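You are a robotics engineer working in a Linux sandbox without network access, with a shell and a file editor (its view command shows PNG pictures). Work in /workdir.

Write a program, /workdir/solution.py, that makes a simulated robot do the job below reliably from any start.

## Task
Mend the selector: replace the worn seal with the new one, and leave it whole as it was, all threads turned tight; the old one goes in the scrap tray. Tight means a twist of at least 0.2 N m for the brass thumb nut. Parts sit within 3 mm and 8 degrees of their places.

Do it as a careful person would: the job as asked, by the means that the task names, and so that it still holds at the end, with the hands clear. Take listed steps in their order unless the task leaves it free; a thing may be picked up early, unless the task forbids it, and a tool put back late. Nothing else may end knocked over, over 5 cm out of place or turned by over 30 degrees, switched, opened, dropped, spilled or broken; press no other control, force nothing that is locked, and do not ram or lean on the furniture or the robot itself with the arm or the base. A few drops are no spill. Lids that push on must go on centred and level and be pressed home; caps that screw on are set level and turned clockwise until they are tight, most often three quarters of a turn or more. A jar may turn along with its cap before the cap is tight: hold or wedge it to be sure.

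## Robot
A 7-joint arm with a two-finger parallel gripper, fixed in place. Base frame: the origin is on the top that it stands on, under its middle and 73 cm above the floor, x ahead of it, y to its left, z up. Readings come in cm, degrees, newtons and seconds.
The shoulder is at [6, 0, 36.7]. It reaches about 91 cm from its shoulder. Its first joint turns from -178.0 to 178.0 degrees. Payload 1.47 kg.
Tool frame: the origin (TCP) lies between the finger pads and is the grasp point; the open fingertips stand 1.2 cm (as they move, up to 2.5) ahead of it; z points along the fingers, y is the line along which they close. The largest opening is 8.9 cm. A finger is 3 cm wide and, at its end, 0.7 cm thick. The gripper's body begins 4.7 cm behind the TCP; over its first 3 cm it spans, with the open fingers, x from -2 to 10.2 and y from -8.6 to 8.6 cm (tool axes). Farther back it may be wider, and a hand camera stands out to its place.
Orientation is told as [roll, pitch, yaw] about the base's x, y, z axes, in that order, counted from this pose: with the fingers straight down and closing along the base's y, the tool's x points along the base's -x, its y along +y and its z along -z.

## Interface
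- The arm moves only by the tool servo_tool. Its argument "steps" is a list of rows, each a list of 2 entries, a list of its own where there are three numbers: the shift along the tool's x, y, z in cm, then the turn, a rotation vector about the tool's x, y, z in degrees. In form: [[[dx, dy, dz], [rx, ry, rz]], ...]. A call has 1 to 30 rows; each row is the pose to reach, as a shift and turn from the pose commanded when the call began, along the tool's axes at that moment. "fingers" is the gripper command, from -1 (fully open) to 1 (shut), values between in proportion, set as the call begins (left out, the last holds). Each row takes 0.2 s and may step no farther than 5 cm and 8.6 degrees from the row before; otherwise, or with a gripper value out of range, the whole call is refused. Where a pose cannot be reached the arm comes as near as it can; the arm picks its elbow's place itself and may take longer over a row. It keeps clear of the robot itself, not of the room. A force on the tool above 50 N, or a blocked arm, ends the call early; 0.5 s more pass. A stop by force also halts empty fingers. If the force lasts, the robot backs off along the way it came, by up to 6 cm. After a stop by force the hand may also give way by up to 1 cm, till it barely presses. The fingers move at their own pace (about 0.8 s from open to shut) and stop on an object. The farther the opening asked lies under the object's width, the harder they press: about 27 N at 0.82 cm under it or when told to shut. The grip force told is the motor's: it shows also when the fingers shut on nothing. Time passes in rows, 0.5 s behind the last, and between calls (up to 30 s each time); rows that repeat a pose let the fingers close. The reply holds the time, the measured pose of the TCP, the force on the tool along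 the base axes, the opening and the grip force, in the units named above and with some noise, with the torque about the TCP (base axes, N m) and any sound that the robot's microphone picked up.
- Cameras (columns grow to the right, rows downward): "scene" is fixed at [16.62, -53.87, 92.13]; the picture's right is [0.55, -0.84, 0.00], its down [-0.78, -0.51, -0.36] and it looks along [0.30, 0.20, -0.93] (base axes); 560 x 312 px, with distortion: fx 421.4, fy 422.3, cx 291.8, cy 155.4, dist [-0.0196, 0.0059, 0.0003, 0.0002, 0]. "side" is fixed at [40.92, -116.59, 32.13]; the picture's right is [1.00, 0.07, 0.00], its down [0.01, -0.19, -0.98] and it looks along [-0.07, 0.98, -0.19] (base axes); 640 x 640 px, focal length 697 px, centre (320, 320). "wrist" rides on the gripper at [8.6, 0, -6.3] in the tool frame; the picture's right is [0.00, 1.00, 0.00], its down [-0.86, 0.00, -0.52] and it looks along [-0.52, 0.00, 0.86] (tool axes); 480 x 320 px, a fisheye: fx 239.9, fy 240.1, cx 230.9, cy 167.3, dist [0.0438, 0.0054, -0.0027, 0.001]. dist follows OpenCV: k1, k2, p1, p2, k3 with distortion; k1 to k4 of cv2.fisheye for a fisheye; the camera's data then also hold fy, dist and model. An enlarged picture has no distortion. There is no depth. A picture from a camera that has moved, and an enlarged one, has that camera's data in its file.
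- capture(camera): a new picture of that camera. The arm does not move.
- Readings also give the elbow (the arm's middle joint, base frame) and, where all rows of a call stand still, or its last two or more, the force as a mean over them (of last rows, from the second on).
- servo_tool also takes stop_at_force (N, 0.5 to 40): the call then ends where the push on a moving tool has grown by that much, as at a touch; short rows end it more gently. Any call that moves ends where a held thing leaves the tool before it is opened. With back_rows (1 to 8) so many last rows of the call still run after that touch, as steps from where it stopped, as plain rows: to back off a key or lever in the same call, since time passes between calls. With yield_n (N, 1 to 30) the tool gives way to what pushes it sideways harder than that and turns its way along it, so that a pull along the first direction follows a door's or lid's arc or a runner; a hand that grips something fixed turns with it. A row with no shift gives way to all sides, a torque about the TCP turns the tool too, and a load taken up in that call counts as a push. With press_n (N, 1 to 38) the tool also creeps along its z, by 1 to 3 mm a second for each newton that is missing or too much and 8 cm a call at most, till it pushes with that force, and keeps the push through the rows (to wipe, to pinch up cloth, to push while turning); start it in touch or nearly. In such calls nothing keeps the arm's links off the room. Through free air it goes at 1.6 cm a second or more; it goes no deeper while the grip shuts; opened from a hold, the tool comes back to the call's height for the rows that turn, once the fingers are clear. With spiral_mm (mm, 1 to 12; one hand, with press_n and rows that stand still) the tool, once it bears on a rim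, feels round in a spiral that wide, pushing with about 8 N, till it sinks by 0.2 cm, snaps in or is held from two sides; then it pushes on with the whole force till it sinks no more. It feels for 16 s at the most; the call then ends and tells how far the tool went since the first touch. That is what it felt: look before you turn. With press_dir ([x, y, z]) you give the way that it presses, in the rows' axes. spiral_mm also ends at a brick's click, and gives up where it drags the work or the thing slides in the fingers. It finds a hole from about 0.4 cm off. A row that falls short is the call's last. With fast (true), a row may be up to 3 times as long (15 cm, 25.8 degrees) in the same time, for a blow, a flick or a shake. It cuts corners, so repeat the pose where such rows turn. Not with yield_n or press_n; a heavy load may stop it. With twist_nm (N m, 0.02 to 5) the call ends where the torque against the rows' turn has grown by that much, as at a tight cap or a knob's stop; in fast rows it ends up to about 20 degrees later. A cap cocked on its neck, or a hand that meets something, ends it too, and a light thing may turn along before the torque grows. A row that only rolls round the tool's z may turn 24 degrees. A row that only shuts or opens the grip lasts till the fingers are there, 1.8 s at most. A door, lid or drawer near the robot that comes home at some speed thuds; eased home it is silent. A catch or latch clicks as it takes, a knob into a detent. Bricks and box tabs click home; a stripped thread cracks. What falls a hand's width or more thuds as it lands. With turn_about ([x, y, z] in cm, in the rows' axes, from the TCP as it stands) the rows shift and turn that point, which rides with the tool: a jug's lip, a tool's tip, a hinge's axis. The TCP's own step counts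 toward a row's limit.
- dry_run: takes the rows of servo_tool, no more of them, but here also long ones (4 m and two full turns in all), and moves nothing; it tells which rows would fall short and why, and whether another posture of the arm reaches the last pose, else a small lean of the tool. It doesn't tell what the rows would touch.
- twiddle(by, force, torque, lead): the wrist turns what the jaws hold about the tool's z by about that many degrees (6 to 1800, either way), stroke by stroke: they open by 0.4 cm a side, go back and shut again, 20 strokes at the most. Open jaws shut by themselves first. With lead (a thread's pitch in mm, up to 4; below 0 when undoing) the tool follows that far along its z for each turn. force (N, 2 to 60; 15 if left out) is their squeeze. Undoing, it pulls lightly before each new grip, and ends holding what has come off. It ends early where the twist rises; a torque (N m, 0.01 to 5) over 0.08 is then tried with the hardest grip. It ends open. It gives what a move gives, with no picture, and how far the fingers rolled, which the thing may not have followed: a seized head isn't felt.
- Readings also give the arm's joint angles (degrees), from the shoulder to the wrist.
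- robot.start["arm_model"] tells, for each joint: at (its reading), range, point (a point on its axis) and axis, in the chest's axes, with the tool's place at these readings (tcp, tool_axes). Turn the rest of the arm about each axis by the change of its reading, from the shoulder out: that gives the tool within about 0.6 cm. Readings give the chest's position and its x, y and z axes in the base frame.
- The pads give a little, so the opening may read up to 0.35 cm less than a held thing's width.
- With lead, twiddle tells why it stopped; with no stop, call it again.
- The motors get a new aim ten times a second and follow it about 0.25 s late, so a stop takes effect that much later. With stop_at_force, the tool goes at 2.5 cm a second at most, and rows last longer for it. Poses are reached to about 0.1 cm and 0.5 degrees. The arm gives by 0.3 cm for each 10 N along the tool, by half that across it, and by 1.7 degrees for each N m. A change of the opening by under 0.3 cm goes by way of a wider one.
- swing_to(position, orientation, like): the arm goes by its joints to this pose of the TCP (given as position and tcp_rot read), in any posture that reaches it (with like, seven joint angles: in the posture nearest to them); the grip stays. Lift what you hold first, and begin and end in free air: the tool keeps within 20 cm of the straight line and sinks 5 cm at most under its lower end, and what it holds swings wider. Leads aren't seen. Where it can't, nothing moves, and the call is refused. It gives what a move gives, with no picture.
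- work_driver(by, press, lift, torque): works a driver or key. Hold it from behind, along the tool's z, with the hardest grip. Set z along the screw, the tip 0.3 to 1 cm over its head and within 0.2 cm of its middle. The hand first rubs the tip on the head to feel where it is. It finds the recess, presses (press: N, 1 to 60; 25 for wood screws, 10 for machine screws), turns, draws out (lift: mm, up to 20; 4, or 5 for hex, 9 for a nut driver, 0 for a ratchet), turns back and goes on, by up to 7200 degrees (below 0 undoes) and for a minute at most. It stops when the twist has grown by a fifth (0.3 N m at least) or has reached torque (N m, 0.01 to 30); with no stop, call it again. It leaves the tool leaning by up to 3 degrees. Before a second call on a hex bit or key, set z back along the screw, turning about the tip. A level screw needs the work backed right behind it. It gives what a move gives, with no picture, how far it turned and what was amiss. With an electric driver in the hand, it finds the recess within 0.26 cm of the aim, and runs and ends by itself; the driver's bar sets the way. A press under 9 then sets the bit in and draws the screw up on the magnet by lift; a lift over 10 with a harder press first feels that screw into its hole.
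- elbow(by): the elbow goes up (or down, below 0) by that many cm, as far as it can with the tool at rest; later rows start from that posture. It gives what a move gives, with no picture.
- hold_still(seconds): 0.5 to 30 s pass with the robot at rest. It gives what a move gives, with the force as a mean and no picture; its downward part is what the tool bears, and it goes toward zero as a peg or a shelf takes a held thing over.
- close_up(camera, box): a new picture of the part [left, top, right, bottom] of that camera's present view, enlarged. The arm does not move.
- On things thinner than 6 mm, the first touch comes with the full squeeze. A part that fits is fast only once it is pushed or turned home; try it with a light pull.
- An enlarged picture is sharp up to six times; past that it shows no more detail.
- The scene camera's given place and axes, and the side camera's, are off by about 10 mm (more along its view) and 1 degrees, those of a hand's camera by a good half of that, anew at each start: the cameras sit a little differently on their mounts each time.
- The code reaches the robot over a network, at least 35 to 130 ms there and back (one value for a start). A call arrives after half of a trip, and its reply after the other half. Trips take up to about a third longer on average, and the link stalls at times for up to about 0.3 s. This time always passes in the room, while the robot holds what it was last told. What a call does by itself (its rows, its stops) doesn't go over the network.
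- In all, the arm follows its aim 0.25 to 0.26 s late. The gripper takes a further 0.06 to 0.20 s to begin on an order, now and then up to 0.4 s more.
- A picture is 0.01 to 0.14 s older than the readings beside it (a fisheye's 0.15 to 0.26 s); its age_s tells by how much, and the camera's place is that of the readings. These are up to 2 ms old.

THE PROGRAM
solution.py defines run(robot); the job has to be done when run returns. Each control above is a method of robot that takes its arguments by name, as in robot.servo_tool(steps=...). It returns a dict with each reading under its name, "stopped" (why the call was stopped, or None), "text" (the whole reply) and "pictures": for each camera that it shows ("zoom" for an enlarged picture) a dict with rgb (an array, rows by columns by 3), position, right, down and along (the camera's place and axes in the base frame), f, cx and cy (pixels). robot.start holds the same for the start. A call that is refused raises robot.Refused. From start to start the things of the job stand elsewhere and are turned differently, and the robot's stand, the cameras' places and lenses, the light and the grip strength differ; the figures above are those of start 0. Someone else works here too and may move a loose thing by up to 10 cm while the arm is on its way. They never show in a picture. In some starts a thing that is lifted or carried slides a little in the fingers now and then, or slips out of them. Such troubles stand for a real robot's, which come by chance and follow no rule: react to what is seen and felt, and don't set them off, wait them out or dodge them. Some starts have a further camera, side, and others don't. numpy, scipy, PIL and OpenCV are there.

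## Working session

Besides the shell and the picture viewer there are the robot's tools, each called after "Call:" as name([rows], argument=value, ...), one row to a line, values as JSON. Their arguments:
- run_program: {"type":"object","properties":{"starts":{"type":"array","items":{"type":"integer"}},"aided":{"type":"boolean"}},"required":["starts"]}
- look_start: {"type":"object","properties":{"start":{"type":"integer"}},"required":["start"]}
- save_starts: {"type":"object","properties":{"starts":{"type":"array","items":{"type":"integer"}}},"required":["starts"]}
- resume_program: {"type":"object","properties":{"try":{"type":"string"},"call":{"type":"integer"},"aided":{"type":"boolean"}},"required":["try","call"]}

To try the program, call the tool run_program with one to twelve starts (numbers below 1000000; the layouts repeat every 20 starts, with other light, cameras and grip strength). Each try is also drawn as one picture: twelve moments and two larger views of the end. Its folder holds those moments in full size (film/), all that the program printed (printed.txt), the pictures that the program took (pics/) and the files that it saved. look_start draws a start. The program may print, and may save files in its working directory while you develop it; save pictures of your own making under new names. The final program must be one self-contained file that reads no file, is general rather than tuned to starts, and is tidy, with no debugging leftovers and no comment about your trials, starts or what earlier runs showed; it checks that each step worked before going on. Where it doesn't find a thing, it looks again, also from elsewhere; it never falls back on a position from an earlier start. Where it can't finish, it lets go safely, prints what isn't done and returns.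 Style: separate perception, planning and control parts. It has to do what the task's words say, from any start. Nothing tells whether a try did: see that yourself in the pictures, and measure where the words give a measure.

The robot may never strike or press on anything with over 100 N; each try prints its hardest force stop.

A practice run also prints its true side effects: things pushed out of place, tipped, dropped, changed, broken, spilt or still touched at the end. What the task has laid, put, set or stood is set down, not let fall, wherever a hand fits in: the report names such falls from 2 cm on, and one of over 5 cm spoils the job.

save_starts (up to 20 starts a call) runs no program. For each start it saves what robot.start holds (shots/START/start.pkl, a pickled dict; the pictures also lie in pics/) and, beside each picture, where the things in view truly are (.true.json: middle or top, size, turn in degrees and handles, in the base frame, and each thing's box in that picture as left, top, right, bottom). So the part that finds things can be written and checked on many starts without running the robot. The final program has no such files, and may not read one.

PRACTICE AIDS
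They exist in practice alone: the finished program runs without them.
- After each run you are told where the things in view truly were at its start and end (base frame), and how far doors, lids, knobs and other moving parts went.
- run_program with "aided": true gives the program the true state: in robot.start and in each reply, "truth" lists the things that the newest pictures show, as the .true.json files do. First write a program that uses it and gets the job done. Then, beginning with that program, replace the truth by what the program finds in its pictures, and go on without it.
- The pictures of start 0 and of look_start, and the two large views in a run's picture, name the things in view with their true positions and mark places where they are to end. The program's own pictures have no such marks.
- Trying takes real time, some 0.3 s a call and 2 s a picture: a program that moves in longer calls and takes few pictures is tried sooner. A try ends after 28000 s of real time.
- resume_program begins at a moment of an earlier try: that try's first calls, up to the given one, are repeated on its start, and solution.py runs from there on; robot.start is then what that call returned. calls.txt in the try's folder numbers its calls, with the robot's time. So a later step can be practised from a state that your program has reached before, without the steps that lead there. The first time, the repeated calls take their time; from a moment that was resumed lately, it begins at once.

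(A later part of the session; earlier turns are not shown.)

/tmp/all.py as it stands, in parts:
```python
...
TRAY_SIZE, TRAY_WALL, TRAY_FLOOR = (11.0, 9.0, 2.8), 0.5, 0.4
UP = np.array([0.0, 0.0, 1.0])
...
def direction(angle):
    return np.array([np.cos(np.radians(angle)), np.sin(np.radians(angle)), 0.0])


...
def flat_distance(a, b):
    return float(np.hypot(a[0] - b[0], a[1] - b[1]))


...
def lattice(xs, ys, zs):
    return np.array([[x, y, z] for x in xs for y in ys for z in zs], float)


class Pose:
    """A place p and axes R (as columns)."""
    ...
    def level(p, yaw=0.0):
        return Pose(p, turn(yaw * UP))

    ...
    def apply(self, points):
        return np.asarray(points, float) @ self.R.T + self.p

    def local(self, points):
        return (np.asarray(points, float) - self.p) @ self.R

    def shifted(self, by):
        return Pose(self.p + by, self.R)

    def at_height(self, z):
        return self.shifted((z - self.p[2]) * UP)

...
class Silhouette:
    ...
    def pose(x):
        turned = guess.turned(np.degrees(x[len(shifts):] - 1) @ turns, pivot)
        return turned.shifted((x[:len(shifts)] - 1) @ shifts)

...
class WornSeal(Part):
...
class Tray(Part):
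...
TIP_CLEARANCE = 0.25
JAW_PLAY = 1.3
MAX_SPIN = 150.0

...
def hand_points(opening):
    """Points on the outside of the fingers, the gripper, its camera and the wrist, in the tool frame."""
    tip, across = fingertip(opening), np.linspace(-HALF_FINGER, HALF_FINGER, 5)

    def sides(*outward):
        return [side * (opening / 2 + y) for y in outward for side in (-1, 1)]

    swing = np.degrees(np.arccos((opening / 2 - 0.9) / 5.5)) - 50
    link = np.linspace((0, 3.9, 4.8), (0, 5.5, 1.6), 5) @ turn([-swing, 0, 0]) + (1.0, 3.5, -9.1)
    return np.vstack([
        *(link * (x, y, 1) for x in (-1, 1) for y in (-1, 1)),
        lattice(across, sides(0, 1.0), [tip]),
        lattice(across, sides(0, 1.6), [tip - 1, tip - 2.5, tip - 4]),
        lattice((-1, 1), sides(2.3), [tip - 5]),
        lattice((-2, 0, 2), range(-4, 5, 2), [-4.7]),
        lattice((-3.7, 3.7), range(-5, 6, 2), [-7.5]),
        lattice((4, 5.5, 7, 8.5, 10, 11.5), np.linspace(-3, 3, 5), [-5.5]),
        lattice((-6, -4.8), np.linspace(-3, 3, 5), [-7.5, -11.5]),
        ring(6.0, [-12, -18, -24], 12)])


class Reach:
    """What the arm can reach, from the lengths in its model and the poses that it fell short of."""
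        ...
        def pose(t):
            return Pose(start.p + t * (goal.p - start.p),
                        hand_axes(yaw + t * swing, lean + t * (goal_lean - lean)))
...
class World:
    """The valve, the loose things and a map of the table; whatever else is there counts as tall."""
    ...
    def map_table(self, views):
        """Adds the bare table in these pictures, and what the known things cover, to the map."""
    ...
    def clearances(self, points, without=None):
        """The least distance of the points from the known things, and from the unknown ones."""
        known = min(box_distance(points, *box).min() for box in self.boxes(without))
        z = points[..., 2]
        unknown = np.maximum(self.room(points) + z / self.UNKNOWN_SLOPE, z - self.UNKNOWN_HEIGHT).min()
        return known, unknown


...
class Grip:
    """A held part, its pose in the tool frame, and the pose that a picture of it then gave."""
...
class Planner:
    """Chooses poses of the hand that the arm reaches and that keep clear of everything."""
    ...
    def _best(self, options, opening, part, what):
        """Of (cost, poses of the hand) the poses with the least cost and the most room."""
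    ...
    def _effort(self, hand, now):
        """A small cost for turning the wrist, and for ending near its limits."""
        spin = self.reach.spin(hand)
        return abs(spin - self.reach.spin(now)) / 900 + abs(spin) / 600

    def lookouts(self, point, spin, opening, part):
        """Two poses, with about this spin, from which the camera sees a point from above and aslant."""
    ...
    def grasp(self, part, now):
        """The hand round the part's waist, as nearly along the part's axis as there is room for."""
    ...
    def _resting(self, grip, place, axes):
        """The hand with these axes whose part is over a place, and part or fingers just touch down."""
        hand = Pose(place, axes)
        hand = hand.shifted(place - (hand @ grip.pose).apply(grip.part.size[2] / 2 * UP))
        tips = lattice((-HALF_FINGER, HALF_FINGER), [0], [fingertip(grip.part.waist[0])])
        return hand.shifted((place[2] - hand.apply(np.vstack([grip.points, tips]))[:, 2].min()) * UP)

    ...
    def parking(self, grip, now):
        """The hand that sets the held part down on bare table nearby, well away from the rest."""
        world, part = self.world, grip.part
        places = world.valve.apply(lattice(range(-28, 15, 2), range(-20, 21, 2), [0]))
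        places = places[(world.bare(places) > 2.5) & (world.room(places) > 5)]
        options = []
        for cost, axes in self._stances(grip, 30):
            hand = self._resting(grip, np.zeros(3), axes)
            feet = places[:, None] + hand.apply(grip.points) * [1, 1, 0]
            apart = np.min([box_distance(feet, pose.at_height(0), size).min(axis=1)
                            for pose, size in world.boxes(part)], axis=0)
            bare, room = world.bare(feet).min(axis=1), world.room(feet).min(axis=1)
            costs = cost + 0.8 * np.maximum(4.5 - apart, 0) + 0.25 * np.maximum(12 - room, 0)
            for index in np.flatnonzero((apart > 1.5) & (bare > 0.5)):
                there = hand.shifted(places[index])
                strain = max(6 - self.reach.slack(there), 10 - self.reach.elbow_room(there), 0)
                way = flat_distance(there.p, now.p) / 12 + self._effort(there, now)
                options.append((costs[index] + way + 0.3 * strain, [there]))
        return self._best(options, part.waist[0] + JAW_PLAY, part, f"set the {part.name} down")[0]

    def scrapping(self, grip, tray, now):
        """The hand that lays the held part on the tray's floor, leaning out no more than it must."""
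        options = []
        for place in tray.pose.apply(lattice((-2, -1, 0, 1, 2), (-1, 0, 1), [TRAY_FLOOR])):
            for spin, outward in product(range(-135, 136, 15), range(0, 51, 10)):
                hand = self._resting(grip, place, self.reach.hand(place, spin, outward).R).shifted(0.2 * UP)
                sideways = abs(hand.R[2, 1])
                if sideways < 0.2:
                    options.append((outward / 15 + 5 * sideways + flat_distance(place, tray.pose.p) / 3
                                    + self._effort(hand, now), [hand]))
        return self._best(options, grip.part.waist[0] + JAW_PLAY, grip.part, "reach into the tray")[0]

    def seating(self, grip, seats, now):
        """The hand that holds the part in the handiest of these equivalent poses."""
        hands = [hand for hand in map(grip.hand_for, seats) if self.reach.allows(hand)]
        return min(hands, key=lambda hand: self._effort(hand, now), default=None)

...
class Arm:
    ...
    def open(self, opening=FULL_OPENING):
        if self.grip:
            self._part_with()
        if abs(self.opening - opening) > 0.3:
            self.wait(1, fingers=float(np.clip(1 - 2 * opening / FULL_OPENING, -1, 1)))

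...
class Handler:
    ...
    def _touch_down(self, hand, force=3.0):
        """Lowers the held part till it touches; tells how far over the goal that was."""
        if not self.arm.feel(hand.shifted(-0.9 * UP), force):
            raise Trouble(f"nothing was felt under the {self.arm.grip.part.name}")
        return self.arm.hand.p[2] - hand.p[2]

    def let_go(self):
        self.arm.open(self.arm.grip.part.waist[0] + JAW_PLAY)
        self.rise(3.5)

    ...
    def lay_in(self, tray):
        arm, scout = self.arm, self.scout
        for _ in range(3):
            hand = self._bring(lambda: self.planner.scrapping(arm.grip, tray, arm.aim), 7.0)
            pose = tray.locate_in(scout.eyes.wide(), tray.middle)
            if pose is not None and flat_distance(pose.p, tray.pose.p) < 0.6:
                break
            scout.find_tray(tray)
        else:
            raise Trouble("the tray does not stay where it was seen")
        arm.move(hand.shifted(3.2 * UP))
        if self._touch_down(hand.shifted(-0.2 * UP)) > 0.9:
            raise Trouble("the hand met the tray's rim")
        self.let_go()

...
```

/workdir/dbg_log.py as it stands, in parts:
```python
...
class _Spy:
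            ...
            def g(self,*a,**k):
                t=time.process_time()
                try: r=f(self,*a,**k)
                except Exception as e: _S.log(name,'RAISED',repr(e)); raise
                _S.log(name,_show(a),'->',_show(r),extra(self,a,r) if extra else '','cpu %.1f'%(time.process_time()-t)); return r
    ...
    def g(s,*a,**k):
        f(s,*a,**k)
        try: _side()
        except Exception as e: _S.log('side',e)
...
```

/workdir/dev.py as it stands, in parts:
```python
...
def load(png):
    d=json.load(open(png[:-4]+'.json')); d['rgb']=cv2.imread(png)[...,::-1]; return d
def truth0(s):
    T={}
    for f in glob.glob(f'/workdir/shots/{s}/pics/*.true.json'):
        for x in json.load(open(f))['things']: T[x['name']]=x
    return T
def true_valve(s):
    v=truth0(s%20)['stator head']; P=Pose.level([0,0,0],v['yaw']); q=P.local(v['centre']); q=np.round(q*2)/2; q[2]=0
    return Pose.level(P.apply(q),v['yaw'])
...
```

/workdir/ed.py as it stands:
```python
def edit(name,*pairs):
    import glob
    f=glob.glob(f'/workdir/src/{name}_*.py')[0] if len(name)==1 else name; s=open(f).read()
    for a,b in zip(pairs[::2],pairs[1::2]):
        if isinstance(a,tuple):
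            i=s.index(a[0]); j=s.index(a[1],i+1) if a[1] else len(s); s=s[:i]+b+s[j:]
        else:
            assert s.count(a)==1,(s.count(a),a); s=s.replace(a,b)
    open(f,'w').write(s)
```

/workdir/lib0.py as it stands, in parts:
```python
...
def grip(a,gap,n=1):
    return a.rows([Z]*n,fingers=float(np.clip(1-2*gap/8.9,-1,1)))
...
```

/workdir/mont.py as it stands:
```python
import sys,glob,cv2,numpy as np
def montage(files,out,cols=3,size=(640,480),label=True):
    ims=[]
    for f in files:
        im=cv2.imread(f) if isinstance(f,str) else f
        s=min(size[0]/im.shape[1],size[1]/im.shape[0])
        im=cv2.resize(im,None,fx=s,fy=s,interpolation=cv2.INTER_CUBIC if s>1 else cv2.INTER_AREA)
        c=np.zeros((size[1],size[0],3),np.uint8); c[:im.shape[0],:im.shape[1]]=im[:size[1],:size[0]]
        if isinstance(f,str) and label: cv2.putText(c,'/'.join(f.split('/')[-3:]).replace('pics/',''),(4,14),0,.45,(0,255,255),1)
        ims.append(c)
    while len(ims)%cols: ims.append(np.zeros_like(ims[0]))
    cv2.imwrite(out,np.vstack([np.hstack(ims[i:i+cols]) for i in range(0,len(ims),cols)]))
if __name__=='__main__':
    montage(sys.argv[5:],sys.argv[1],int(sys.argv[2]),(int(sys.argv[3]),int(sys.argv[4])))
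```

View /workdir/runs/039_start21/film.png

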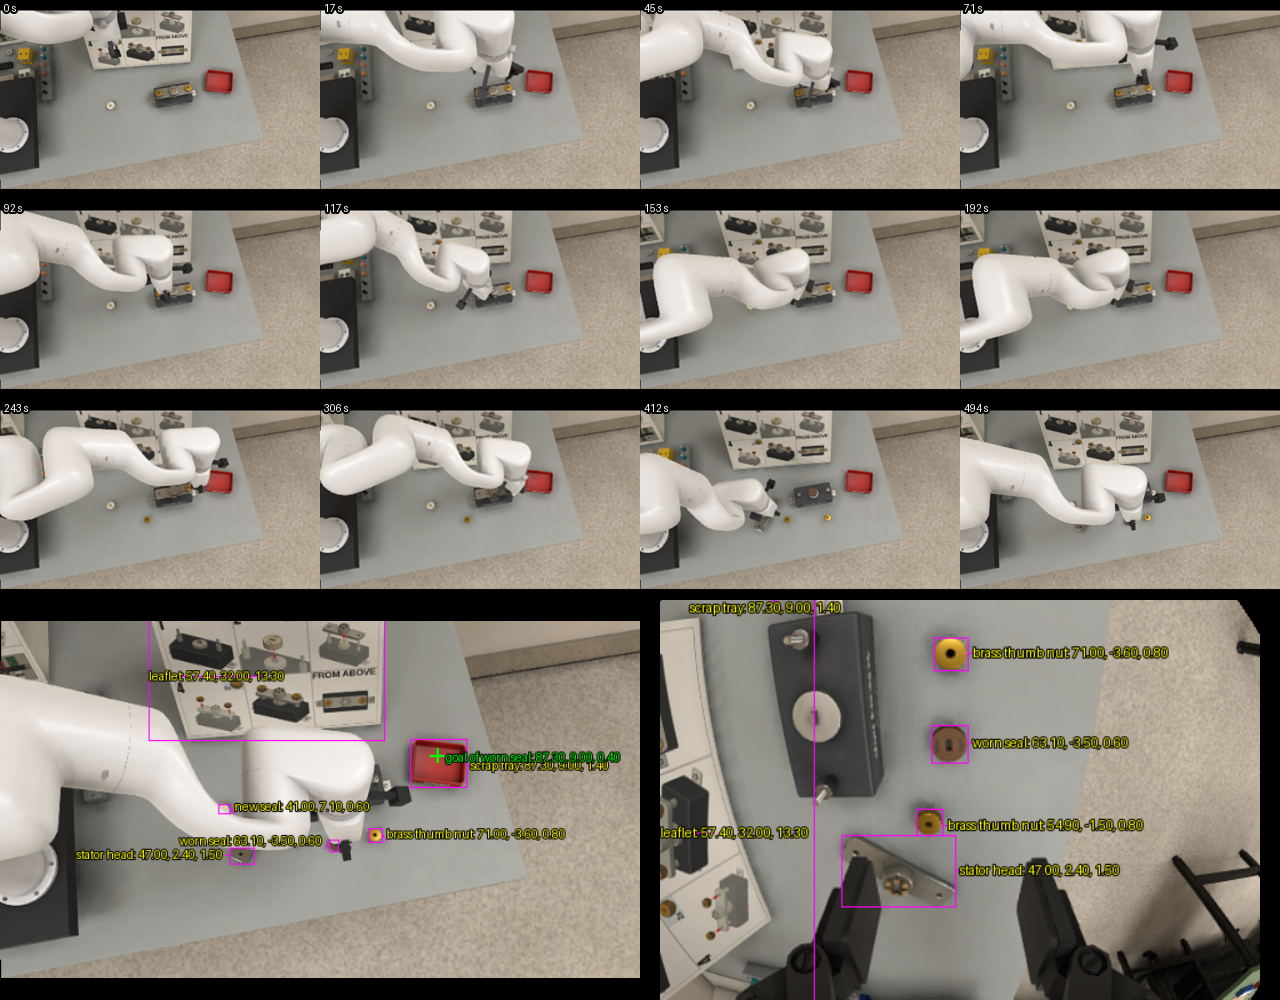

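```bash
cd /workdir && cat > /tmp/e.py <<'E'
import sys; sys.path.insert(0,'/workdir')
from ed import edit
edit('e','''        lattice(across, sides(0, 1.0), [tip]),
        lattice(across, sides(0, 1.6), [tip - 1, tip - 2.5, tip - 4]),
''','''        lattice(across, sides(0, 0.9), tip - np.arange(5)),
        lattice((-0.8, 0, 0.8), sides(1.6), tip - np.arange(1, 5)),
''','JAW_PLAY = 1.3\n','JAW_PLAY, RELEASE_PLAY = 1.3, 0.8    # how much wider than a part the fingers open to take and to leave it\n')
edit('f','''part.waist[0] + JAW_PLAY, part, f"set the''','''part.waist[0] + RELEASE_PLAY, part, f"set the''',
("    def scrapping(","    def seating"),'''    def scrapping(self, grip, tray, now):
        """The hand that holds the part just over the tray's floor, leaning out no more than it must."""
        options = []
        for place in tray.pose.apply(lattice((-2, -1, 0, 1, 2), (-1, 0, 1), [TRAY_FLOOR])):
            for spin, outward in product(range(-135, 136, 15), range(0, 51, 10)):
                hand = self.reach.hand(place, spin, outward)
                sideways = abs(hand.R[2, 1])
                if sideways < 0.2:
                    hand = self._resting(grip, place, hand.R)
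                    cost = outward / 15 + 5 * sideways + flat_distance(place, tray.pose.p) / 3
                    cost += self._effort(hand, now)
                    options += [(cost + 10 * gap, [hand.shifted(gap * UP)]) for gap in (0.5, 1.2)]
        return self._best(options, grip.part.waist[0] + RELEASE_PLAY, grip.part, "reach into the tray")[0]

''')
edit('h','''self.arm.grip.part.waist[0] + JAW_PLAY)''','''self.arm.grip.part.waist[0] + RELEASE_PLAY)''',
'''        if self._touch_down(hand.shifted(-0.2 * UP)) > 0.9:
''','''        if self._touch_down(hand.shifted(-0.7 * UP)) > 1.0:
            self.reach.missed.append(hand)
''')
E
python3 /tmp/e.py; cat > t_plan.py <<'E'
from dev import *
import time
rng=np.random.default_rng(int(sys.argv[1]) if len(sys.argv)>1 else 0)
S=pickle.load(open('shots/21/start.pkl','rb')); reach=Reach(S)
for s in (1,5,7,11,3,12,18,8,16):
    valve=true_valve(s); T=truth0(s); c=np.array(T['scrap tray'].get('top') or T['scrap tray']['centre'])*[1,1,0]; out=[]
    for k in range(6):
        tray=Tray('t'); seal=WornSeal('w'); w=World(valve,[tray,seal]); w.seen_bare[:]=True; w.map_table([])
        while True:
            p=c+(rng.uniform(3,10)*direction(rng.uniform(0,360)) if k else 0); P=Pose.level(p,rng.uniform(0,180) if k else T['scrap tray']['yaw'])
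            if w.clearances(P.apply(lattice(np.linspace(-5.5,5.5,12),np.linspace(-4.5,4.5,10),[.3])))[0]>0.5 and flat_distance(p,reach.shoulder)<86: break
        tray.pose=P; pl=Planner(reach,w); g=Grip(seal,Pose([0,0,2.77],np.diag([1,-1,-1.]))); now=reach.hand(valve.p+12*UP); t=time.time()
        r='r%.0f '%flat_distance(p,reach.shoulder)
        try:
            h=pl.scrapping(g,tray,now); r+='l%.0f g%.1f'%(180-h.tilt,h.apply(np.vstack([g.points,hand_points(3.2)]))[:,2].min()-.4); seal.pose=Pose((h@g.pose).p).at_height(.4)
            r+=' %.0fs'%(time.time()-t)
            pl.lookouts(seal.middle,0,8.9,seal); pl.lookouts(tray.middle+5*UP,0,8.9,tray)
            try: pl.grasp(seal,now)
            except Trouble: r+=' nograsp'
        except Trouble as e: r+=' FAIL '+str(e)[20:]+str(valve.local(p).round())
        out.append(r)
    print(s,' | '.join(out))
E
python3 t_plan.py
```

```text
Still running in the background as job /tmp/bash_jobs.1000/4749934bb5c1 (pid 6724).
```

```bash
cd /workdir; J=/tmp/bash_jobs.1000/4749934bb5c1; cat $J/stdout | tail -30; cat $J/stderr | tail; cat $J/rc; ps aux | grep -c t_plan; cat t_plan.py; wc -l src/*.py
```

```text
2
from dev import *
import time
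rng=np.random.default_rng(int(sys.argv[1]) if len(sys.argv)>1 else 0)
S=pickle.load(open('shots/21/start.pkl','rb')); reach=Reach(S)
for s in (1,5,7,11,3,12,18,8,16):
    valve=true_valve(s); T=truth0(s); c=np.array(T['scrap tray'].get('top') or T['scrap tray']['centre'])*[1,1,0]; out=[]
    for k in range(6):
        tray=Tray('t'); seal=WornSeal('w'); w=World(valve,[tray,seal]); w.seen_bare[:]=True; w.map_table([])
        while True:
            p=c+(rng.uniform(3,10)*direction(rng.uniform(0,360)) if k else 0); P=Pose.level(p,rng.uniform(0,180) if k else T['scrap tray']['yaw'])
            if w.clearances(P.apply(lattice(np.linspace(-5.5,5.5,12),np.linspace(-4.5,4.5,10),[.3])))[0]>0.5 and flat_distance(p,reach.shoulder)<86: break
        tray.pose=P; pl=Planner(reach,w); g=Grip(seal,Pose([0,0,2.77],np.diag([1,-1,-1.]))); now=reach.hand(valve.p+12*UP); t=time.time()
        r='r%.0f '%flat_distance(p,reach.shoulder)
        try:
            h=pl.scrapping(g,tray,now); r+='l%.0f g%.1f'%(180-h.tilt,h.apply(np.vstack([g.points,hand_points(3.2)]))[:,2].min()-.4); seal.pose=Pose((h@g.pose).p).at_height(.4)
            r+=' %.0fs'%(time.time()-t)
            pl.lookouts(seal.middle,0,8.9,seal); pl.lookouts(tray.middle+5*UP,0,8.9,tray)
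            try: pl.grasp(seal,now)
            except Trouble: r+=' nograsp'
        except Trouble as e: r+=' FAIL '+str(e)[20:]+str(valve.local(p).round())
        out.append(r)
    print(s,' | '.join(out))
  149 src/a_head.py
  153 src/b_view.py
  184 src/c_fit.py
  153 src/d_parts.py
  103 src/e_hand.py
  235 src/f_plan.py
  180 src/g_control.py
  571 src/h_job.py
 1728 totalcat: /tmp/bash_jobs.1000/4749934bb5c1/rc: No such file or directory
```

```bash
cd /workdir; cat mk.sh; cat src/a_head.py
```

```text
#!/bin/sh
cd /workdir && cat src/*.py "$@" > solution.py && python3 -c "import solution"
"""Replace the worn seal of the selector valve.

The program has four parts: perception (pictures to poses), planning (poses to
grasps, places and paths), control (moves of the arm) and the job, which runs
the steps and checks each one. Lengths are in cm, angles in degrees.
"""
from dataclasses import dataclass
from itertools import combinations, product

import cv2
import numpy as np
from scipy import ndimage
from scipy.optimize import least_squares
from scipy.spatial.transform import Rotation

# ============================================================================
# Sizes of the things. A part's frame is in the middle of its underside.
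# ============================================================================

BODY_SIZE, FOOT_SIZE = (15.0, 6.4, 4.5), (20.4, 2.4, 0.6)
STUD_X, STUD_TOP, POST_WIDTH = 5.8, 8.35, 1.4
ROTOR_WIDTH, ROTOR_TOP, KEY_TOP = 4.0, 5.3, 6.1
PLATE_SEAT, NUT_SEAT = 6.5, 7.3
THREAD_PITCH, THREAD_LENGTH = 0.1, 0.62
PLATE_ROCK = 95.0          # how much farther a nut turns while the plate's other end is free to rise
PROOF_TORQUES = (0.25, 0.23, 0.21, 0.21)    # N m; a weak grip slips at the higher ones

NUT_RADIUS, NUT_HEIGHT = 1.26, 1.55
COLLAR_RADIUS, COLLAR_HEIGHT = 0.75, 0.5
SEAL_RADIUS, SEAL_HEIGHT = 1.6, 1.2
GROOVE_LENGTH, GROOVE_OFFSET = 1.12, 1.055
PLATE_SIZE = (14.4, 4.0, 0.8)
BOSS_RADIUS, BOSS_TOP, STATOR_HEIGHT, PORT_CIRCLE = 1.8, 2.4, 3.0, 1.1
TRAY_SIZE, TRAY_WALL, TRAY_FLOOR = (11.0, 9.0, 2.8), 0.5, 0.4

UP = np.array([0.0, 0.0, 1.0])


class Trouble(Exception):
    """A step did not work."""


class Blocked(Trouble):
    """The hand met something that was not known to be there."""


class BadGrip(Trouble):
    """The held part has to be set down and taken anew."""


class Lost(Trouble):
    """A thing is nowhere to be seen."""


# ============================================================================
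# Geometry
# ============================================================================

def wrap(angle, period=360.0):
    return (angle + period / 2) % period - period / 2


def unit(vectors):
    vectors = np.asarray(vectors, float)
    return vectors / np.maximum(np.linalg.norm(vectors, axis=-1, keepdims=True), 1e-12)


def heading(vector):
    return float(np.degrees(np.arctan2(vector[1], vector[0])))


def direction(angle):
    return np.array([np.cos(np.radians(angle)), np.sin(np.radians(angle)), 0.0])


def turn(vector):
    return Rotation.from_rotvec(np.array(vector, float), degrees=True).as_matrix()


def turn_vector(matrix):
    return Rotation.from_matrix(matrix).as_rotvec(degrees=True)


def turn_between(a, b):
    """The shortest rotation vector that takes unit vector a to b."""
    axis = np.cross(a, b)
    angle = np.degrees(np.arctan2(np.linalg.norm(axis), np.dot(a, b)))
    return angle * unit(axis if np.linalg.norm(axis) > 1e-9 else np.cross(a, [1.0, 0.0, 0.0]))


def flat_distance(a, b):
    return float(np.hypot(a[0] - b[0], a[1] - b[1]))


def ring(radius, heights, count=36):
    angles = np.arange(count) * 2 * np.pi / count
    return np.array([[radius * np.cos(a), radius * np.sin(a), z] for z in heights for a in angles])


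def lattice(xs, ys, zs):
    return np.array([[x, y, z] for x in xs for y in ys for z in zs], float)


class Pose:
    """A place p and axes R (as columns)."""

    def __init__(self, p=(0, 0, 0), R=None):
        self.p = np.array(p, float)
        self.R = np.eye(3) if R is None else np.array(R, float)

    @staticmethod
    def level(p, yaw=0.0):
        return Pose(p, turn(yaw * UP))

    def __matmul__(self, other):
        return Pose(self.apply(other.p), self.R @ other.R)

    def inverse(self):
        return Pose(-self.R.T @ self.p, self.R.T)

    def apply(self, points):
        return np.asarray(points, float) @ self.R.T + self.p

    def local(self, points):
        return (np.asarray(points, float) - self.p) @ self.R

    def shifted(self, by):
        return Pose(self.p + by, self.R)

    def at_height(self, z):
        return self.shifted((z - self.p[2]) * UP)

    def turned(self, vector, about):
        R = turn(vector)
        return Pose(about + R @ (self.p - about), R @ self.R)

    @property
    def axis(self):
        return self.R[:, 2]

    @property
    def yaw(self):
        return heading(self.R[:, 0])

    @property
    def tilt(self):
        return float(np.degrees(np.arccos(np.clip(self.R[2, 2], -1, 1))))
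```

```bash
ps aux | grep -v grep | grep -E 't_plan|python' ; J=/tmp/bash_jobs.1000/4749934bb5c1; kill -- -$(cat $J/pid); cd /workdir; cat src/b_view.py src/c_fit.py src/d_parts.py
```

```text
# ============================================================================
# Perception
# ============================================================================

class View:
    """One picture with its camera; tint is the colour that grey shows in."""

    def __init__(self, picture, tint=1.0):
        self.picture = picture
        rgb = np.ascontiguousarray(np.asarray(picture["rgb"]) / tint, np.float32)
        axes = np.column_stack([picture[name] for name in ("right", "down", "along")])
        self.camera = Pose(picture["position"], Rotation.from_matrix(axes).as_matrix())
        self.focal = np.array([picture["f"], picture.get("fy", picture["f"])], float)
        self.centre = np.array([picture["cx"], picture["cy"]], float)
        self.size = np.array(rgb.shape[1::-1])
        self.fisheye = picture.get("model") == "fisheye"
        self.dist = np.array(picture.get("dist", np.zeros(5)), float)
        self.smooth = cv2.GaussianBlur(rgb, (0, 0), 0.8)
        hue, self.saturation, self.value = cv2.split(cv2.cvtColor(self.smooth, cv2.COLOR_RGB2HSV))
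        self.hue = wrap(hue)
        self.grey = self.smooth.mean(axis=2)

    def _bend(self, angle):
        """Distance from the picture's centre, in focal lengths, of a ray at this angle."""
        k = self.dist
        if self.fisheye:
            return angle * np.polyval([k[3], k[2], k[1], k[0], 1], angle ** 2)
        r = np.tan(np.minimum(angle, 1.4))
        return r * np.polyval([k[1], k[0], 1], np.minimum(r, 1.2) ** 2)

    def project(self, points):
        local = self.camera.local(points)
        angle = np.arctan2(np.hypot(local[..., 0], local[..., 1]), local[..., 2])
        return unit(local[..., :2]) * self._bend(angle)[..., None] * self.focal + self.centre

    def rays(self, pixels):
        flat = (np.asarray(pixels, float) - self.centre) / self.focal
        angles = np.linspace(0, 1.4, 1400)
        angle = np.interp(np.linalg.norm(flat, axis=-1, keepdims=True), self._bend(angles), angles)
        return np.concatenate([unit(flat) * np.sin(angle), np.cos(angle)], axis=-1) @ self.camera.R.T

    def on_level(self, pixels, z):
        """Where the pixels' rays meet the level plane at height z."""
        rays = self.rays(pixels)
        return self.camera.p + rays * (z - self.camera.p[2]) / np.minimum(rays[..., 2:], -1e-3)

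    def scale_at(self, point):
        """Pixels per cm at a point."""
        local = self.camera.local(point)
        return self.focal[0] / max(np.linalg.norm(local) if self.fisheye else local[2], 1.0)

    def inside(self, pixels, margin=0):
        return np.all((pixels >= margin) & (pixels <= self.size - 1 - margin), axis=-1)

    def sample(self, image, points, outside=np.nan):
        """The image's values where the points show."""
        pixels = np.rint(self.project(points)).astype(int)
        seen = self.inside(pixels)
        pixels = np.clip(pixels, 0, self.size - 1)
        values = image[pixels[..., 1], pixels[..., 0]].astype(float)
        values[~seen] = outside
        return values


class WristView(View):
    """A wrist picture. Its camera's given pose is rough, so the hand's pose and the mount are used."""

    def __init__(self, picture, hand, mount, tint):
        super().__init__(picture, tint)
        self.hand, self.camera = hand, hand @ mount


def brass_masks(view):
    """Pixels that are surely brass and those that may be: its flanks show pale, and steel mirrors it."""
    hued = (view.hue > 27) & (view.hue < 75) & (view.value > 18)
    sure = np.interp(view.value, [160, 230], [0.68, 0.25])
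    return hued & (view.saturation > sure), hued & (view.saturation > 0.22)


def brown_masks(view):
    hued = (view.hue > 10) & (view.hue < 31) & (view.value > 18)
    return hued & (view.saturation > 0.42), hued & (view.saturation > 0.2)


def cream_masks(view):
    tinged = (view.hue > 15) & (view.hue < 70) & (view.saturation > 0.085) & (view.saturation < 0.36)
    return 2 * [(tinged & (view.value > 60)) | (np.max(view.picture["rgb"], axis=2) > 246)]


def red_masks(view):
    return 2 * [(np.abs(view.hue) < 11) & (view.saturation > 0.45) & (view.value > 35)]


def patches(mask, least=4):
    """The pixels (column, row) of each connected patch of a mask."""
    labels, _ = ndimage.label(mask)
    for number, box in enumerate(ndimage.find_objects(labels), 1):
        rows, columns = np.nonzero(labels[box] == number)
        if len(rows) >= least:
            yield np.column_stack([columns + box[1].start, rows + box[0].start])


def spots(view, mask, z, smallest, largest):
    """Places, taken to be at height z, of the patches whose diameter is in the given range."""
    found = []
    for pixels in patches(ndimage.binary_fill_holes(mask)):
        place = view.on_level(pixels.mean(axis=0), z)
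        if smallest < 2 * np.sqrt(len(pixels) / np.pi) / view.scale_at(place) < largest:
            found.append(place)
    return found


def sight_valves(view):
    """Rough poses of what looks like two brass nuts over a dark body, the likeliest first."""
    brassy = (view.hue > 24) & (view.hue < 62) & (view.saturation > 0.52) & (view.value > 40)
    nuts = spots(view, brassy, NUT_SEAT + 1.2, 1.2, 3.8)
    body = lattice(np.linspace(-6.5, 6.5, 9), (-2.8, 2.8), (1.5, 4.0))
    around = lattice(np.linspace(-12, 12, 9), (-9, 9), (0,))
    rated = []
    for a, b in combinations(nuts, 2):
        error = abs(flat_distance(a, b) - 2 * STUD_X)
        if error > 1.5:
            continue
        middle = (a + b) / 2 * [1, 1, 0]
        pose = Pose.level(middle, heading((b - a) * np.sign(np.dot(b - a, middle) + 1e-9)))
        shade = np.percentile(view.sample(view.grey, pose.apply(body), 255), 30)
        shade /= np.median(view.sample(view.grey, pose.apply(around), 128)) + 1
        if shade < 0.75:
            rated.append((error + shade, pose))
    return [pose for _, pose in sorted(rated, key=lambda entry: entry[0])]


def surroundings(valve):
    """Points round the valve, most of which are bare table."""
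    return valve.apply(np.vstack([ring(radius, [0]) for radius in (11, 14, 17)]))


def table_tint(views, valve):
    colours = [view.sample((view.smooth + 1) / (view.grey[..., None] + 1), surroundings(valve))
               for view in views]
    return np.nanmedian(np.vstack(colours), axis=0)


def table_mask(view, valve):
    """The even, colourless surface that spreads from round the valve."""
    slope = np.hypot(*np.gradient(np.log(view.grey + 8)))
    labels, _ = ndimage.label(ndimage.binary_opening((view.saturation < 0.045) & (slope < 0.03)))
    seeds = surroundings(valve)
    light = view.sample(view.grey, seeds, 0)
    counts = np.bincount(view.sample(labels, seeds[light >= 0.7 * np.median(light)], 0).astype(int))
    return np.isin(labels, np.flatnonzero(counts[1:] >= 5) + 1)


def disc(diameter):
    size = 2 * int(diameter / 2) + 1
    return cv2.getStructuringElement(cv2.MORPH_ELLIPSE, (size, size))


def counterclockwise(pixels):
    spokes = pixels - pixels.mean(axis=0)
    return pixels[np.argsort(-np.arctan2(spokes[:, 1], spokes[:, 0]))]


def outline(view, mask, point, diameter, count=100):
    """Rim pixels of the patch of about this diameter that shows nearest to a point, or None."""
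    scale, middle = view.scale_at(point), view.project(point)
    mask = cv2.morphologyEx(mask.astype(np.uint8), cv2.MORPH_CLOSE, disc(0.12 * scale))
    mask = ndimage.binary_fill_holes(mask).astype(np.uint8)
    mask = cv2.morphologyEx(mask, cv2.MORPH_OPEN, disc(0.25 * scale))
    rims = [rim[:, 0] for rim in cv2.findContours(mask, cv2.RETR_EXTERNAL, cv2.CHAIN_APPROX_NONE)[0]
            if 0.15 < cv2.contourArea(rim) / (diameter * scale) ** 2 < 3.0]
    if not rims:
        return None
    rim = min(rims, key=lambda rim: np.linalg.norm(rim.mean(axis=0) - middle))
    spokes = rim - cv2.convexHull(rim)[:, 0].mean(axis=0)
    sectors = np.floor(np.arctan2(spokes[:, 1], spokes[:, 0]) * count / (2 * np.pi))
    order = np.argsort(-np.linalg.norm(spokes, axis=1))
    rim = rim[order[np.unique(sectors[order], return_index=True)[1]]]
    rim = rim[view.inside(rim, 2)]
    return rim.astype(float) if len(rim) > count / 2 else None


def groove_ends(view, point):
    """Pixels of the four ends of the two grooves in a seal's face, or None."""
    scale = view.scale_at(point)
    dark = view.grey < 0.67 * cv2.morphologyEx(view.grey, cv2.MORPH_CLOSE, disc(0.3 * scale))
    streaks = []
    for pixels in patches(dark, least=0.04 * scale ** 2):
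        spread, axes = np.linalg.eigh(np.cov(pixels.T))
        half = np.sqrt(3 * spread[1]) * axes[:, 1]
        if 0.2 < np.linalg.norm(half) / scale < 0.85:
            streaks.append((pixels, pixels.mean(axis=0), half))
    rated = []
    for (first, a, half_a), (second, b, half_b) in combinations(streaks, 2):
        along = (half_a + np.copysign(1, half_a @ half_b) * half_b) / GROOVE_LENGTH
        axes = np.array([along, (a - b) / (2 * GROOVE_OFFSET)])
        if 0.3 < abs(np.linalg.det(axes)) / scale ** 2 < 1.6:
            flat = (np.vstack([first, second]) - (a + b) / 2) @ np.linalg.inv(axes)
            on_circle = np.mean(np.abs(np.linalg.norm(flat, axis=1) - PORT_CIRCLE) < 0.085)
            rated.append((on_circle, np.array([a + half_a, a - half_a, b + half_b, b - half_b])))
    on_circle, ends = max(rated, key=lambda entry: entry[0], default=(0, None))
    return counterclockwise(ends) if on_circle > 0.9 else None


def dots_on_tan(view, scale):
    """Pixels of the small dark dots on a tan ground, and their strengths, the strongest first."""
    radius = max(round(0.17 * scale), 2)
    hoop = cv2.circle(np.zeros((2 * radius + 1,) * 2, np.uint8), (radius, radius), radius, 1)
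    warmth = 2 * view.smooth[..., 0] - view.smooth[..., 2]
    depth = 0.85 * cv2.erode(warmth, hoop) - warmth
    tan = (view.hue > 15) & (view.hue < 62) & (view.saturation > 0.12) & (view.saturation < 0.7)
    tan = cv2.filter2D(tan.astype(np.float32), -1, hoop / hoop.sum())
    dots = []
    for pixels in patches(depth > 0.5, least=2):
        columns, rows = pixels.T
        if tan[rows, columns].max() > 0.5:
            weights = depth[rows, columns]
            dots.append((weights.sum(), *np.average(pixels, axis=0, weights=weights)))
    dots = np.array(sorted(dots, reverse=True)[:16]).reshape(-1, 3)
    return dots[:, 1:], dots[:, 0]


def port_bores(view, point):
    """Pixels of the stator's six port bores, or None."""
    scale = view.scale_at(point)
    dots, strengths = dots_on_tan(view, scale)
    hexagons = []
    for three in map(list, combinations(range(len(dots)), 3)):
        middle = dots[three].mean(axis=0)
        spokes = dots[three] - middle
        if 0.7 < np.linalg.norm(spokes, axis=1).max() / (PORT_CIRCLE * scale) < 1.5:
            gaps = np.linalg.norm((middle - spokes)[:, None] - dots, axis=2)
            six = list({*three, *gaps.argmin(axis=1)})
            if len(six) == 6 and gaps.min(axis=1).max() < 0.22 * scale:
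                hexagons.append(six)
    if not hexagons:
        return None
    return counterclockwise(dots[max(hexagons, key=lambda six: strengths[six].sum())])


@dataclass
class Marks:
    """Pixels that show a ring of known points of a part, from any one of them on."""
    view: View
    pixels: np.ndarray
    points: np.ndarray
    NOISE = 0.015

    @property
    def landmark(self):
        return self.points.mean(axis=0)

    def errors(self, pose):
        shown = self.view.project(pose.apply(self.points))
        gaps = (np.roll(self.pixels, k, axis=0) - shown for k in range(len(shown)))
        return min(gaps, key=np.linalg.norm).ravel() / self.view.scale_at(pose.p)


@dataclass
class Silhouette:
    """Pixels at the outline of a part that is made of convex solids, given by their corners."""
    view: View
    pixels: np.ndarray
    inner: np.ndarray       # whether a pixel may lie within the true outline, or else beyond it
    solids: list
    NOISE = 0.04
    COMPASS = ring(1.0, [0], 72)[:, :2].T

    @property
    def landmark(self):
        return self.solids[0].mean(axis=0)

    def errors(self, pose):
        reach = self.pixels @ self.COMPASS
        bounds = [(self.view.project(pose.apply(solid)) @ self.COMPASS).max(axis=0) for solid in self.solids]
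        beyond = np.min([(reach - bound).max(axis=1) for bound in bounds], axis=0) / self.view.scale_at(pose.p)
        return np.where(self.inner == (beyond > 0), beyond, 0.02 * np.tanh(beyond / 0.05))


def triangulate(sightings):
    """The point nearest to the rays through the sightings' middles."""
    rays = [sighting.view.rays(sighting.pixels.mean(axis=0)) for sighting in sightings]
    across = [np.eye(3) - np.outer(ray, ray) for ray in rays]
    origins = [matrix @ sighting.view.camera.p for matrix, sighting in zip(across, sightings)]
    return np.linalg.lstsq(np.vstack(across), np.concatenate(origins), rcond=None)[0]


def misfit(sightings, pose):
    """The typical error (cm) of a pose in the sighting that agrees least with it."""
    return max(np.percentile(np.abs(sighting.errors(pose)), 80) for sighting in sightings)


def fit(sightings, guess, shifts, turns=()):
    """Shifts and turns a pose along the given directions till it agrees best with the sightings."""
    shifts, turns = np.reshape(shifts, (-1, 3)), np.reshape(turns, (-1, 3))
    pivot = guess.apply(sightings[0].landmark)

    def pose(x):
        turned = guess.turned(np.degrees(x[len(shifts):] - 1) @ turns, pivot)
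        return turned.shifted((x[:len(shifts)] - 1) @ shifts)

    def errors(x):
        trial = pose(x)
        return np.concatenate([sighting.errors(trial) for sighting in sightings])

    x = np.ones(len(shifts) + len(turns))
    for scale in (0.15, 0.02):
        x = least_squares(errors, x, loss="cauchy", f_scale=scale, diff_step=1e-3,
                          xtol=2e-4, ftol=1e-4, max_nfev=25).x
    return pose(x)


def best_fit(sightings, guesses, shifts, turns=(), tries=2):
    def roughly(pose):
        return sum(np.abs(sighting.errors(pose)).mean() for sighting in sightings)

    fits = [fit(sightings, guess, shifts, turns) for guess in sorted(guesses, key=roughly)[:tries]]
    return min(fits, key=lambda pose: misfit(sightings, pose))


def calibrate(sightings, mount, stator):
    """Corrects the wrist camera's mount and the seated stator's pose by sightings of that stator."""
    def poses(x):
        return mount @ Pose(x[:3], turn(x[3:6])), Pose.level(stator.p + [x[6], x[7], 0], stator.yaw + x[8])

    def errors(x):
        camera, pose = poses(x)
        for sighting in sightings:
            sighting.view.camera = sighting.view.hand @ camera
        return np.concatenate([sighting.errors(pose) for sighting in sightings] + [0.005 * x[:6]])

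    x = np.zeros(9)
    for scale in (0.3, 0.02):
        x = least_squares(errors, x, loss="cauchy", f_scale=scale).x
    return poses(x)


FLAT, FREE = np.eye(3)[:2], np.eye(3)


def slab(size, corner):
    """Corners of a box that stands on the origin and whose upright edges are rounded."""
    rounding = ring(corner, [0, size[2]], 20) @ turn(9 * UP)
    return rounding + np.sign(rounding) * [size[0] / 2 - corner, size[1] / 2 - corner, 0]


class Part:
    """A loose thing: its shape, how it shows in a picture, and where it was last seen."""
    size, solids, masks = None, None, None
    waist = None            # diameter, lower and upper end of the round that the fingers hold
    ledge = 0.0             # height of what juts out under the waist
    rests = (0,)            # the tilts at which it stays lying
    tolerance = 0.06        # the largest misfit of a true sighting

    def __init__(self, name, pose=None):
        self.name, self.pose = name, pose

    @property
    def middle(self):
        return self.pose.apply(self.size[2] / 2 * UP)

    @property
    def points(self):
        return np.vstack(self.solids)

    @property
    def boxes(self):
        """Places and sizes of boxes that hold the thing."""
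        return [((0, 0, 0), self.size)]

    def glimpses(self, view, z):
        """Places over the height z where a wide picture may show the thing."""
        return spots(view, self.masks(view)[1], z + self.size[2] / 2, 0.55 * self.size[1], 1.6 * self.size[0])

    def sight(self, view, point):
        inner, outer = (outline(view, mask, point, self.size[1]) for mask in self.masks(view))
        if inner is None:
            return None
        pixels = np.vstack([inner, inner if outer is None else outer])
        return Silhouette(view, pixels, np.arange(len(pixels)) < len(inner), self.solids)

    def locate(self, sightings, ground):
        """The pose that sightings from several sides show, or None; ground(point) is what bears it."""
        point, landmark = triangulate(sightings), sightings[0].landmark
        level = ground(point)
        yaws = range(0, 180, 20) if any(isinstance(seen, Marks) for seen in sightings) else [0]

        def lying(tilt, turns):
            tilts = ring(tilt, [0], 12 if tilt % 180 else 1)
            axes = [turn(vector) @ turn(yaw * UP) for vector in tilts for yaw in yaws]
            return best_fit(sightings, [Pose(point - R @ landmark, R) for R in axes], FREE, turns)

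        def likeliest(poses, gap):
            poses = [pose for pose in poses if misfit(sightings, pose) < self.tolerance
                     and -0.3 < pose.apply(self.points)[:, 2].min() - level < gap]
            return min(poses, key=lambda pose: misfit(sightings, pose) + 0.01 * (pose.tilt > 1), default=None)

        resting = [lying(tilt, UP) for tilt in self.rests]
        return (likeliest(resting, 0.3) or likeliest(resting, 3.0)
                or likeliest([lying(tilt, FREE) for tilt in range(0, 181, 45)], 3.0))


class Nut(Part):
    size = (2 * NUT_RADIUS, 2 * NUT_RADIUS, NUT_HEIGHT)
    solids = [ring(NUT_RADIUS, [COLLAR_HEIGHT, NUT_HEIGHT]), ring(COLLAR_RADIUS, [0, COLLAR_HEIGHT], 18)]
    masks = staticmethod(brass_masks)
    rests = (0, 44, 90, 180)
    waist = (2 * NUT_RADIUS, COLLAR_HEIGHT, NUT_HEIGHT)


class WornSeal(Part):
    size = (2 * SEAL_RADIUS, 2 * SEAL_RADIUS, SEAL_HEIGHT)
    solids = [ring(SEAL_RADIUS, [0, SEAL_HEIGHT])]
    masks = staticmethod(brown_masks)
    rests = (0, 90)
    waist = (2 * SEAL_RADIUS, 0.0, SEAL_HEIGHT)


class NewSeal(WornSeal):
    masks = staticmethod(cream_masks)
    GROOVES = np.array([[x * GROOVE_LENGTH / 2, y * GROOVE_OFFSET, SEAL_HEIGHT]
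                        for x, y in ((1, 1), (-1, 1), (-1, -1), (1, -1))])

    def sight(self, view, point):
        ends = groove_ends(view, point)
        return super().sight(view, point) if ends is None else Marks(view, ends, self.GROOVES)


class Stator(Part):
    size = (*PLATE_SIZE[:2], STATOR_HEIGHT)
    solids = [lattice(np.linspace(-0.5, 0.5, 13), (-0.5, 0, 0.5), (0, 1)) * PLATE_SIZE,
              ring(BOSS_RADIUS, [STATOR_HEIGHT], 8)]
    waist = (2 * BOSS_RADIUS, PLATE_SIZE[2], BOSS_TOP)
    ledge = PLATE_SIZE[2]
    boxes = [((0, 0, 0), PLATE_SIZE), ((0, 0, 0), (2 * BOSS_RADIUS, 2 * BOSS_RADIUS, STATOR_HEIGHT))]
    PORTS = ring(PORT_CIRCLE, [STATOR_HEIGHT], 6)

    def glimpses(self, view, z):
        tan = (view.hue > 20) & (view.hue < 50) & (view.saturation > 0.25) & (view.saturation < 0.6)
        merged = cv2.dilate(tan.astype(np.uint8), disc(view.focal[0] / (view.camera.p[2] - z)))
        return spots(view, merged, z + STATOR_HEIGHT, 2.2, 5.0)

    def sight(self, view, point):
        bores = port_bores(view, point + STATOR_HEIGHT / 2 * UP)
        return None if bores is None else Marks(view, bores, self.PORTS)

    def locate(self, sightings, ground):
        """The ports repeat every 60 degrees; the plate's long edges tell which way it lies."""
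        pose = super().locate(sightings, ground)
        if pose is None:
            return None
        along = np.concatenate([np.linspace(-6, -3, 8), np.linspace(3, 6, 8)])
        across = np.linspace(-0.15, 0.15, 7) + PLATE_SIZE[1] / 2

        def edge_contrast(trial):
            strips = [seen.view.sample(seen.view.grey, trial.apply(lattice(along, side * across, [PLATE_SIZE[2]])))
                      for seen in sightings for side in (-1, 1)]
            steps = np.ptp(np.reshape(strips, (-1, len(across))), axis=1)
            return np.median(np.append(steps[np.isfinite(steps)], 0))

        pose = max((pose @ Pose.level(0 * UP, yaw) for yaw in (0, 60, 120)), key=edge_contrast)
        return pose if pose.R[:, 0] @ self.pose.R[:, 0] > 0 else pose @ Pose.level(0 * UP, 180)


class Tray(Part):
    size = TRAY_SIZE
    solids = [slab(TRAY_SIZE, 1.0)]
    masks = staticmethod(red_masks)
    tolerance = 0.1

    @property
    def boxes(self):
        length, width, height = TRAY_SIZE
        ends = [((x * (length - TRAY_WALL), 0, 0), (TRAY_WALL, width, height)) for x in (-0.5, 0.5)]
        sides = [((0, y * (width - TRAY_WALL), 0), (length, TRAY_WALL, height)) for y in (-0.5, 0.5)]
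        return [((0, 0, 0), (length, width, TRAY_FLOOR))] + ends + sides

    def holds(self, part):
        return bool(np.all(np.abs(self.pose.local(part.middle)) < np.array(TRAY_SIZE) * [0.45, 0.45, 0.85]))

    def locate_in(self, view, place):
        """The tray's pose from one picture of a place on the table, or None."""
        seen = self.sight(view, place)
        if seen is None:
            return None
        guesses = [Pose.level(place * [1, 1, 0], yaw) for yaw in range(0, 180, 15)]
        pose = best_fit([seen], guesses, FLAT, UP, tries=5)
        return pose if misfit([seen], pose) < self.tolerance + 2.2 / view.scale_at(place) else None
```

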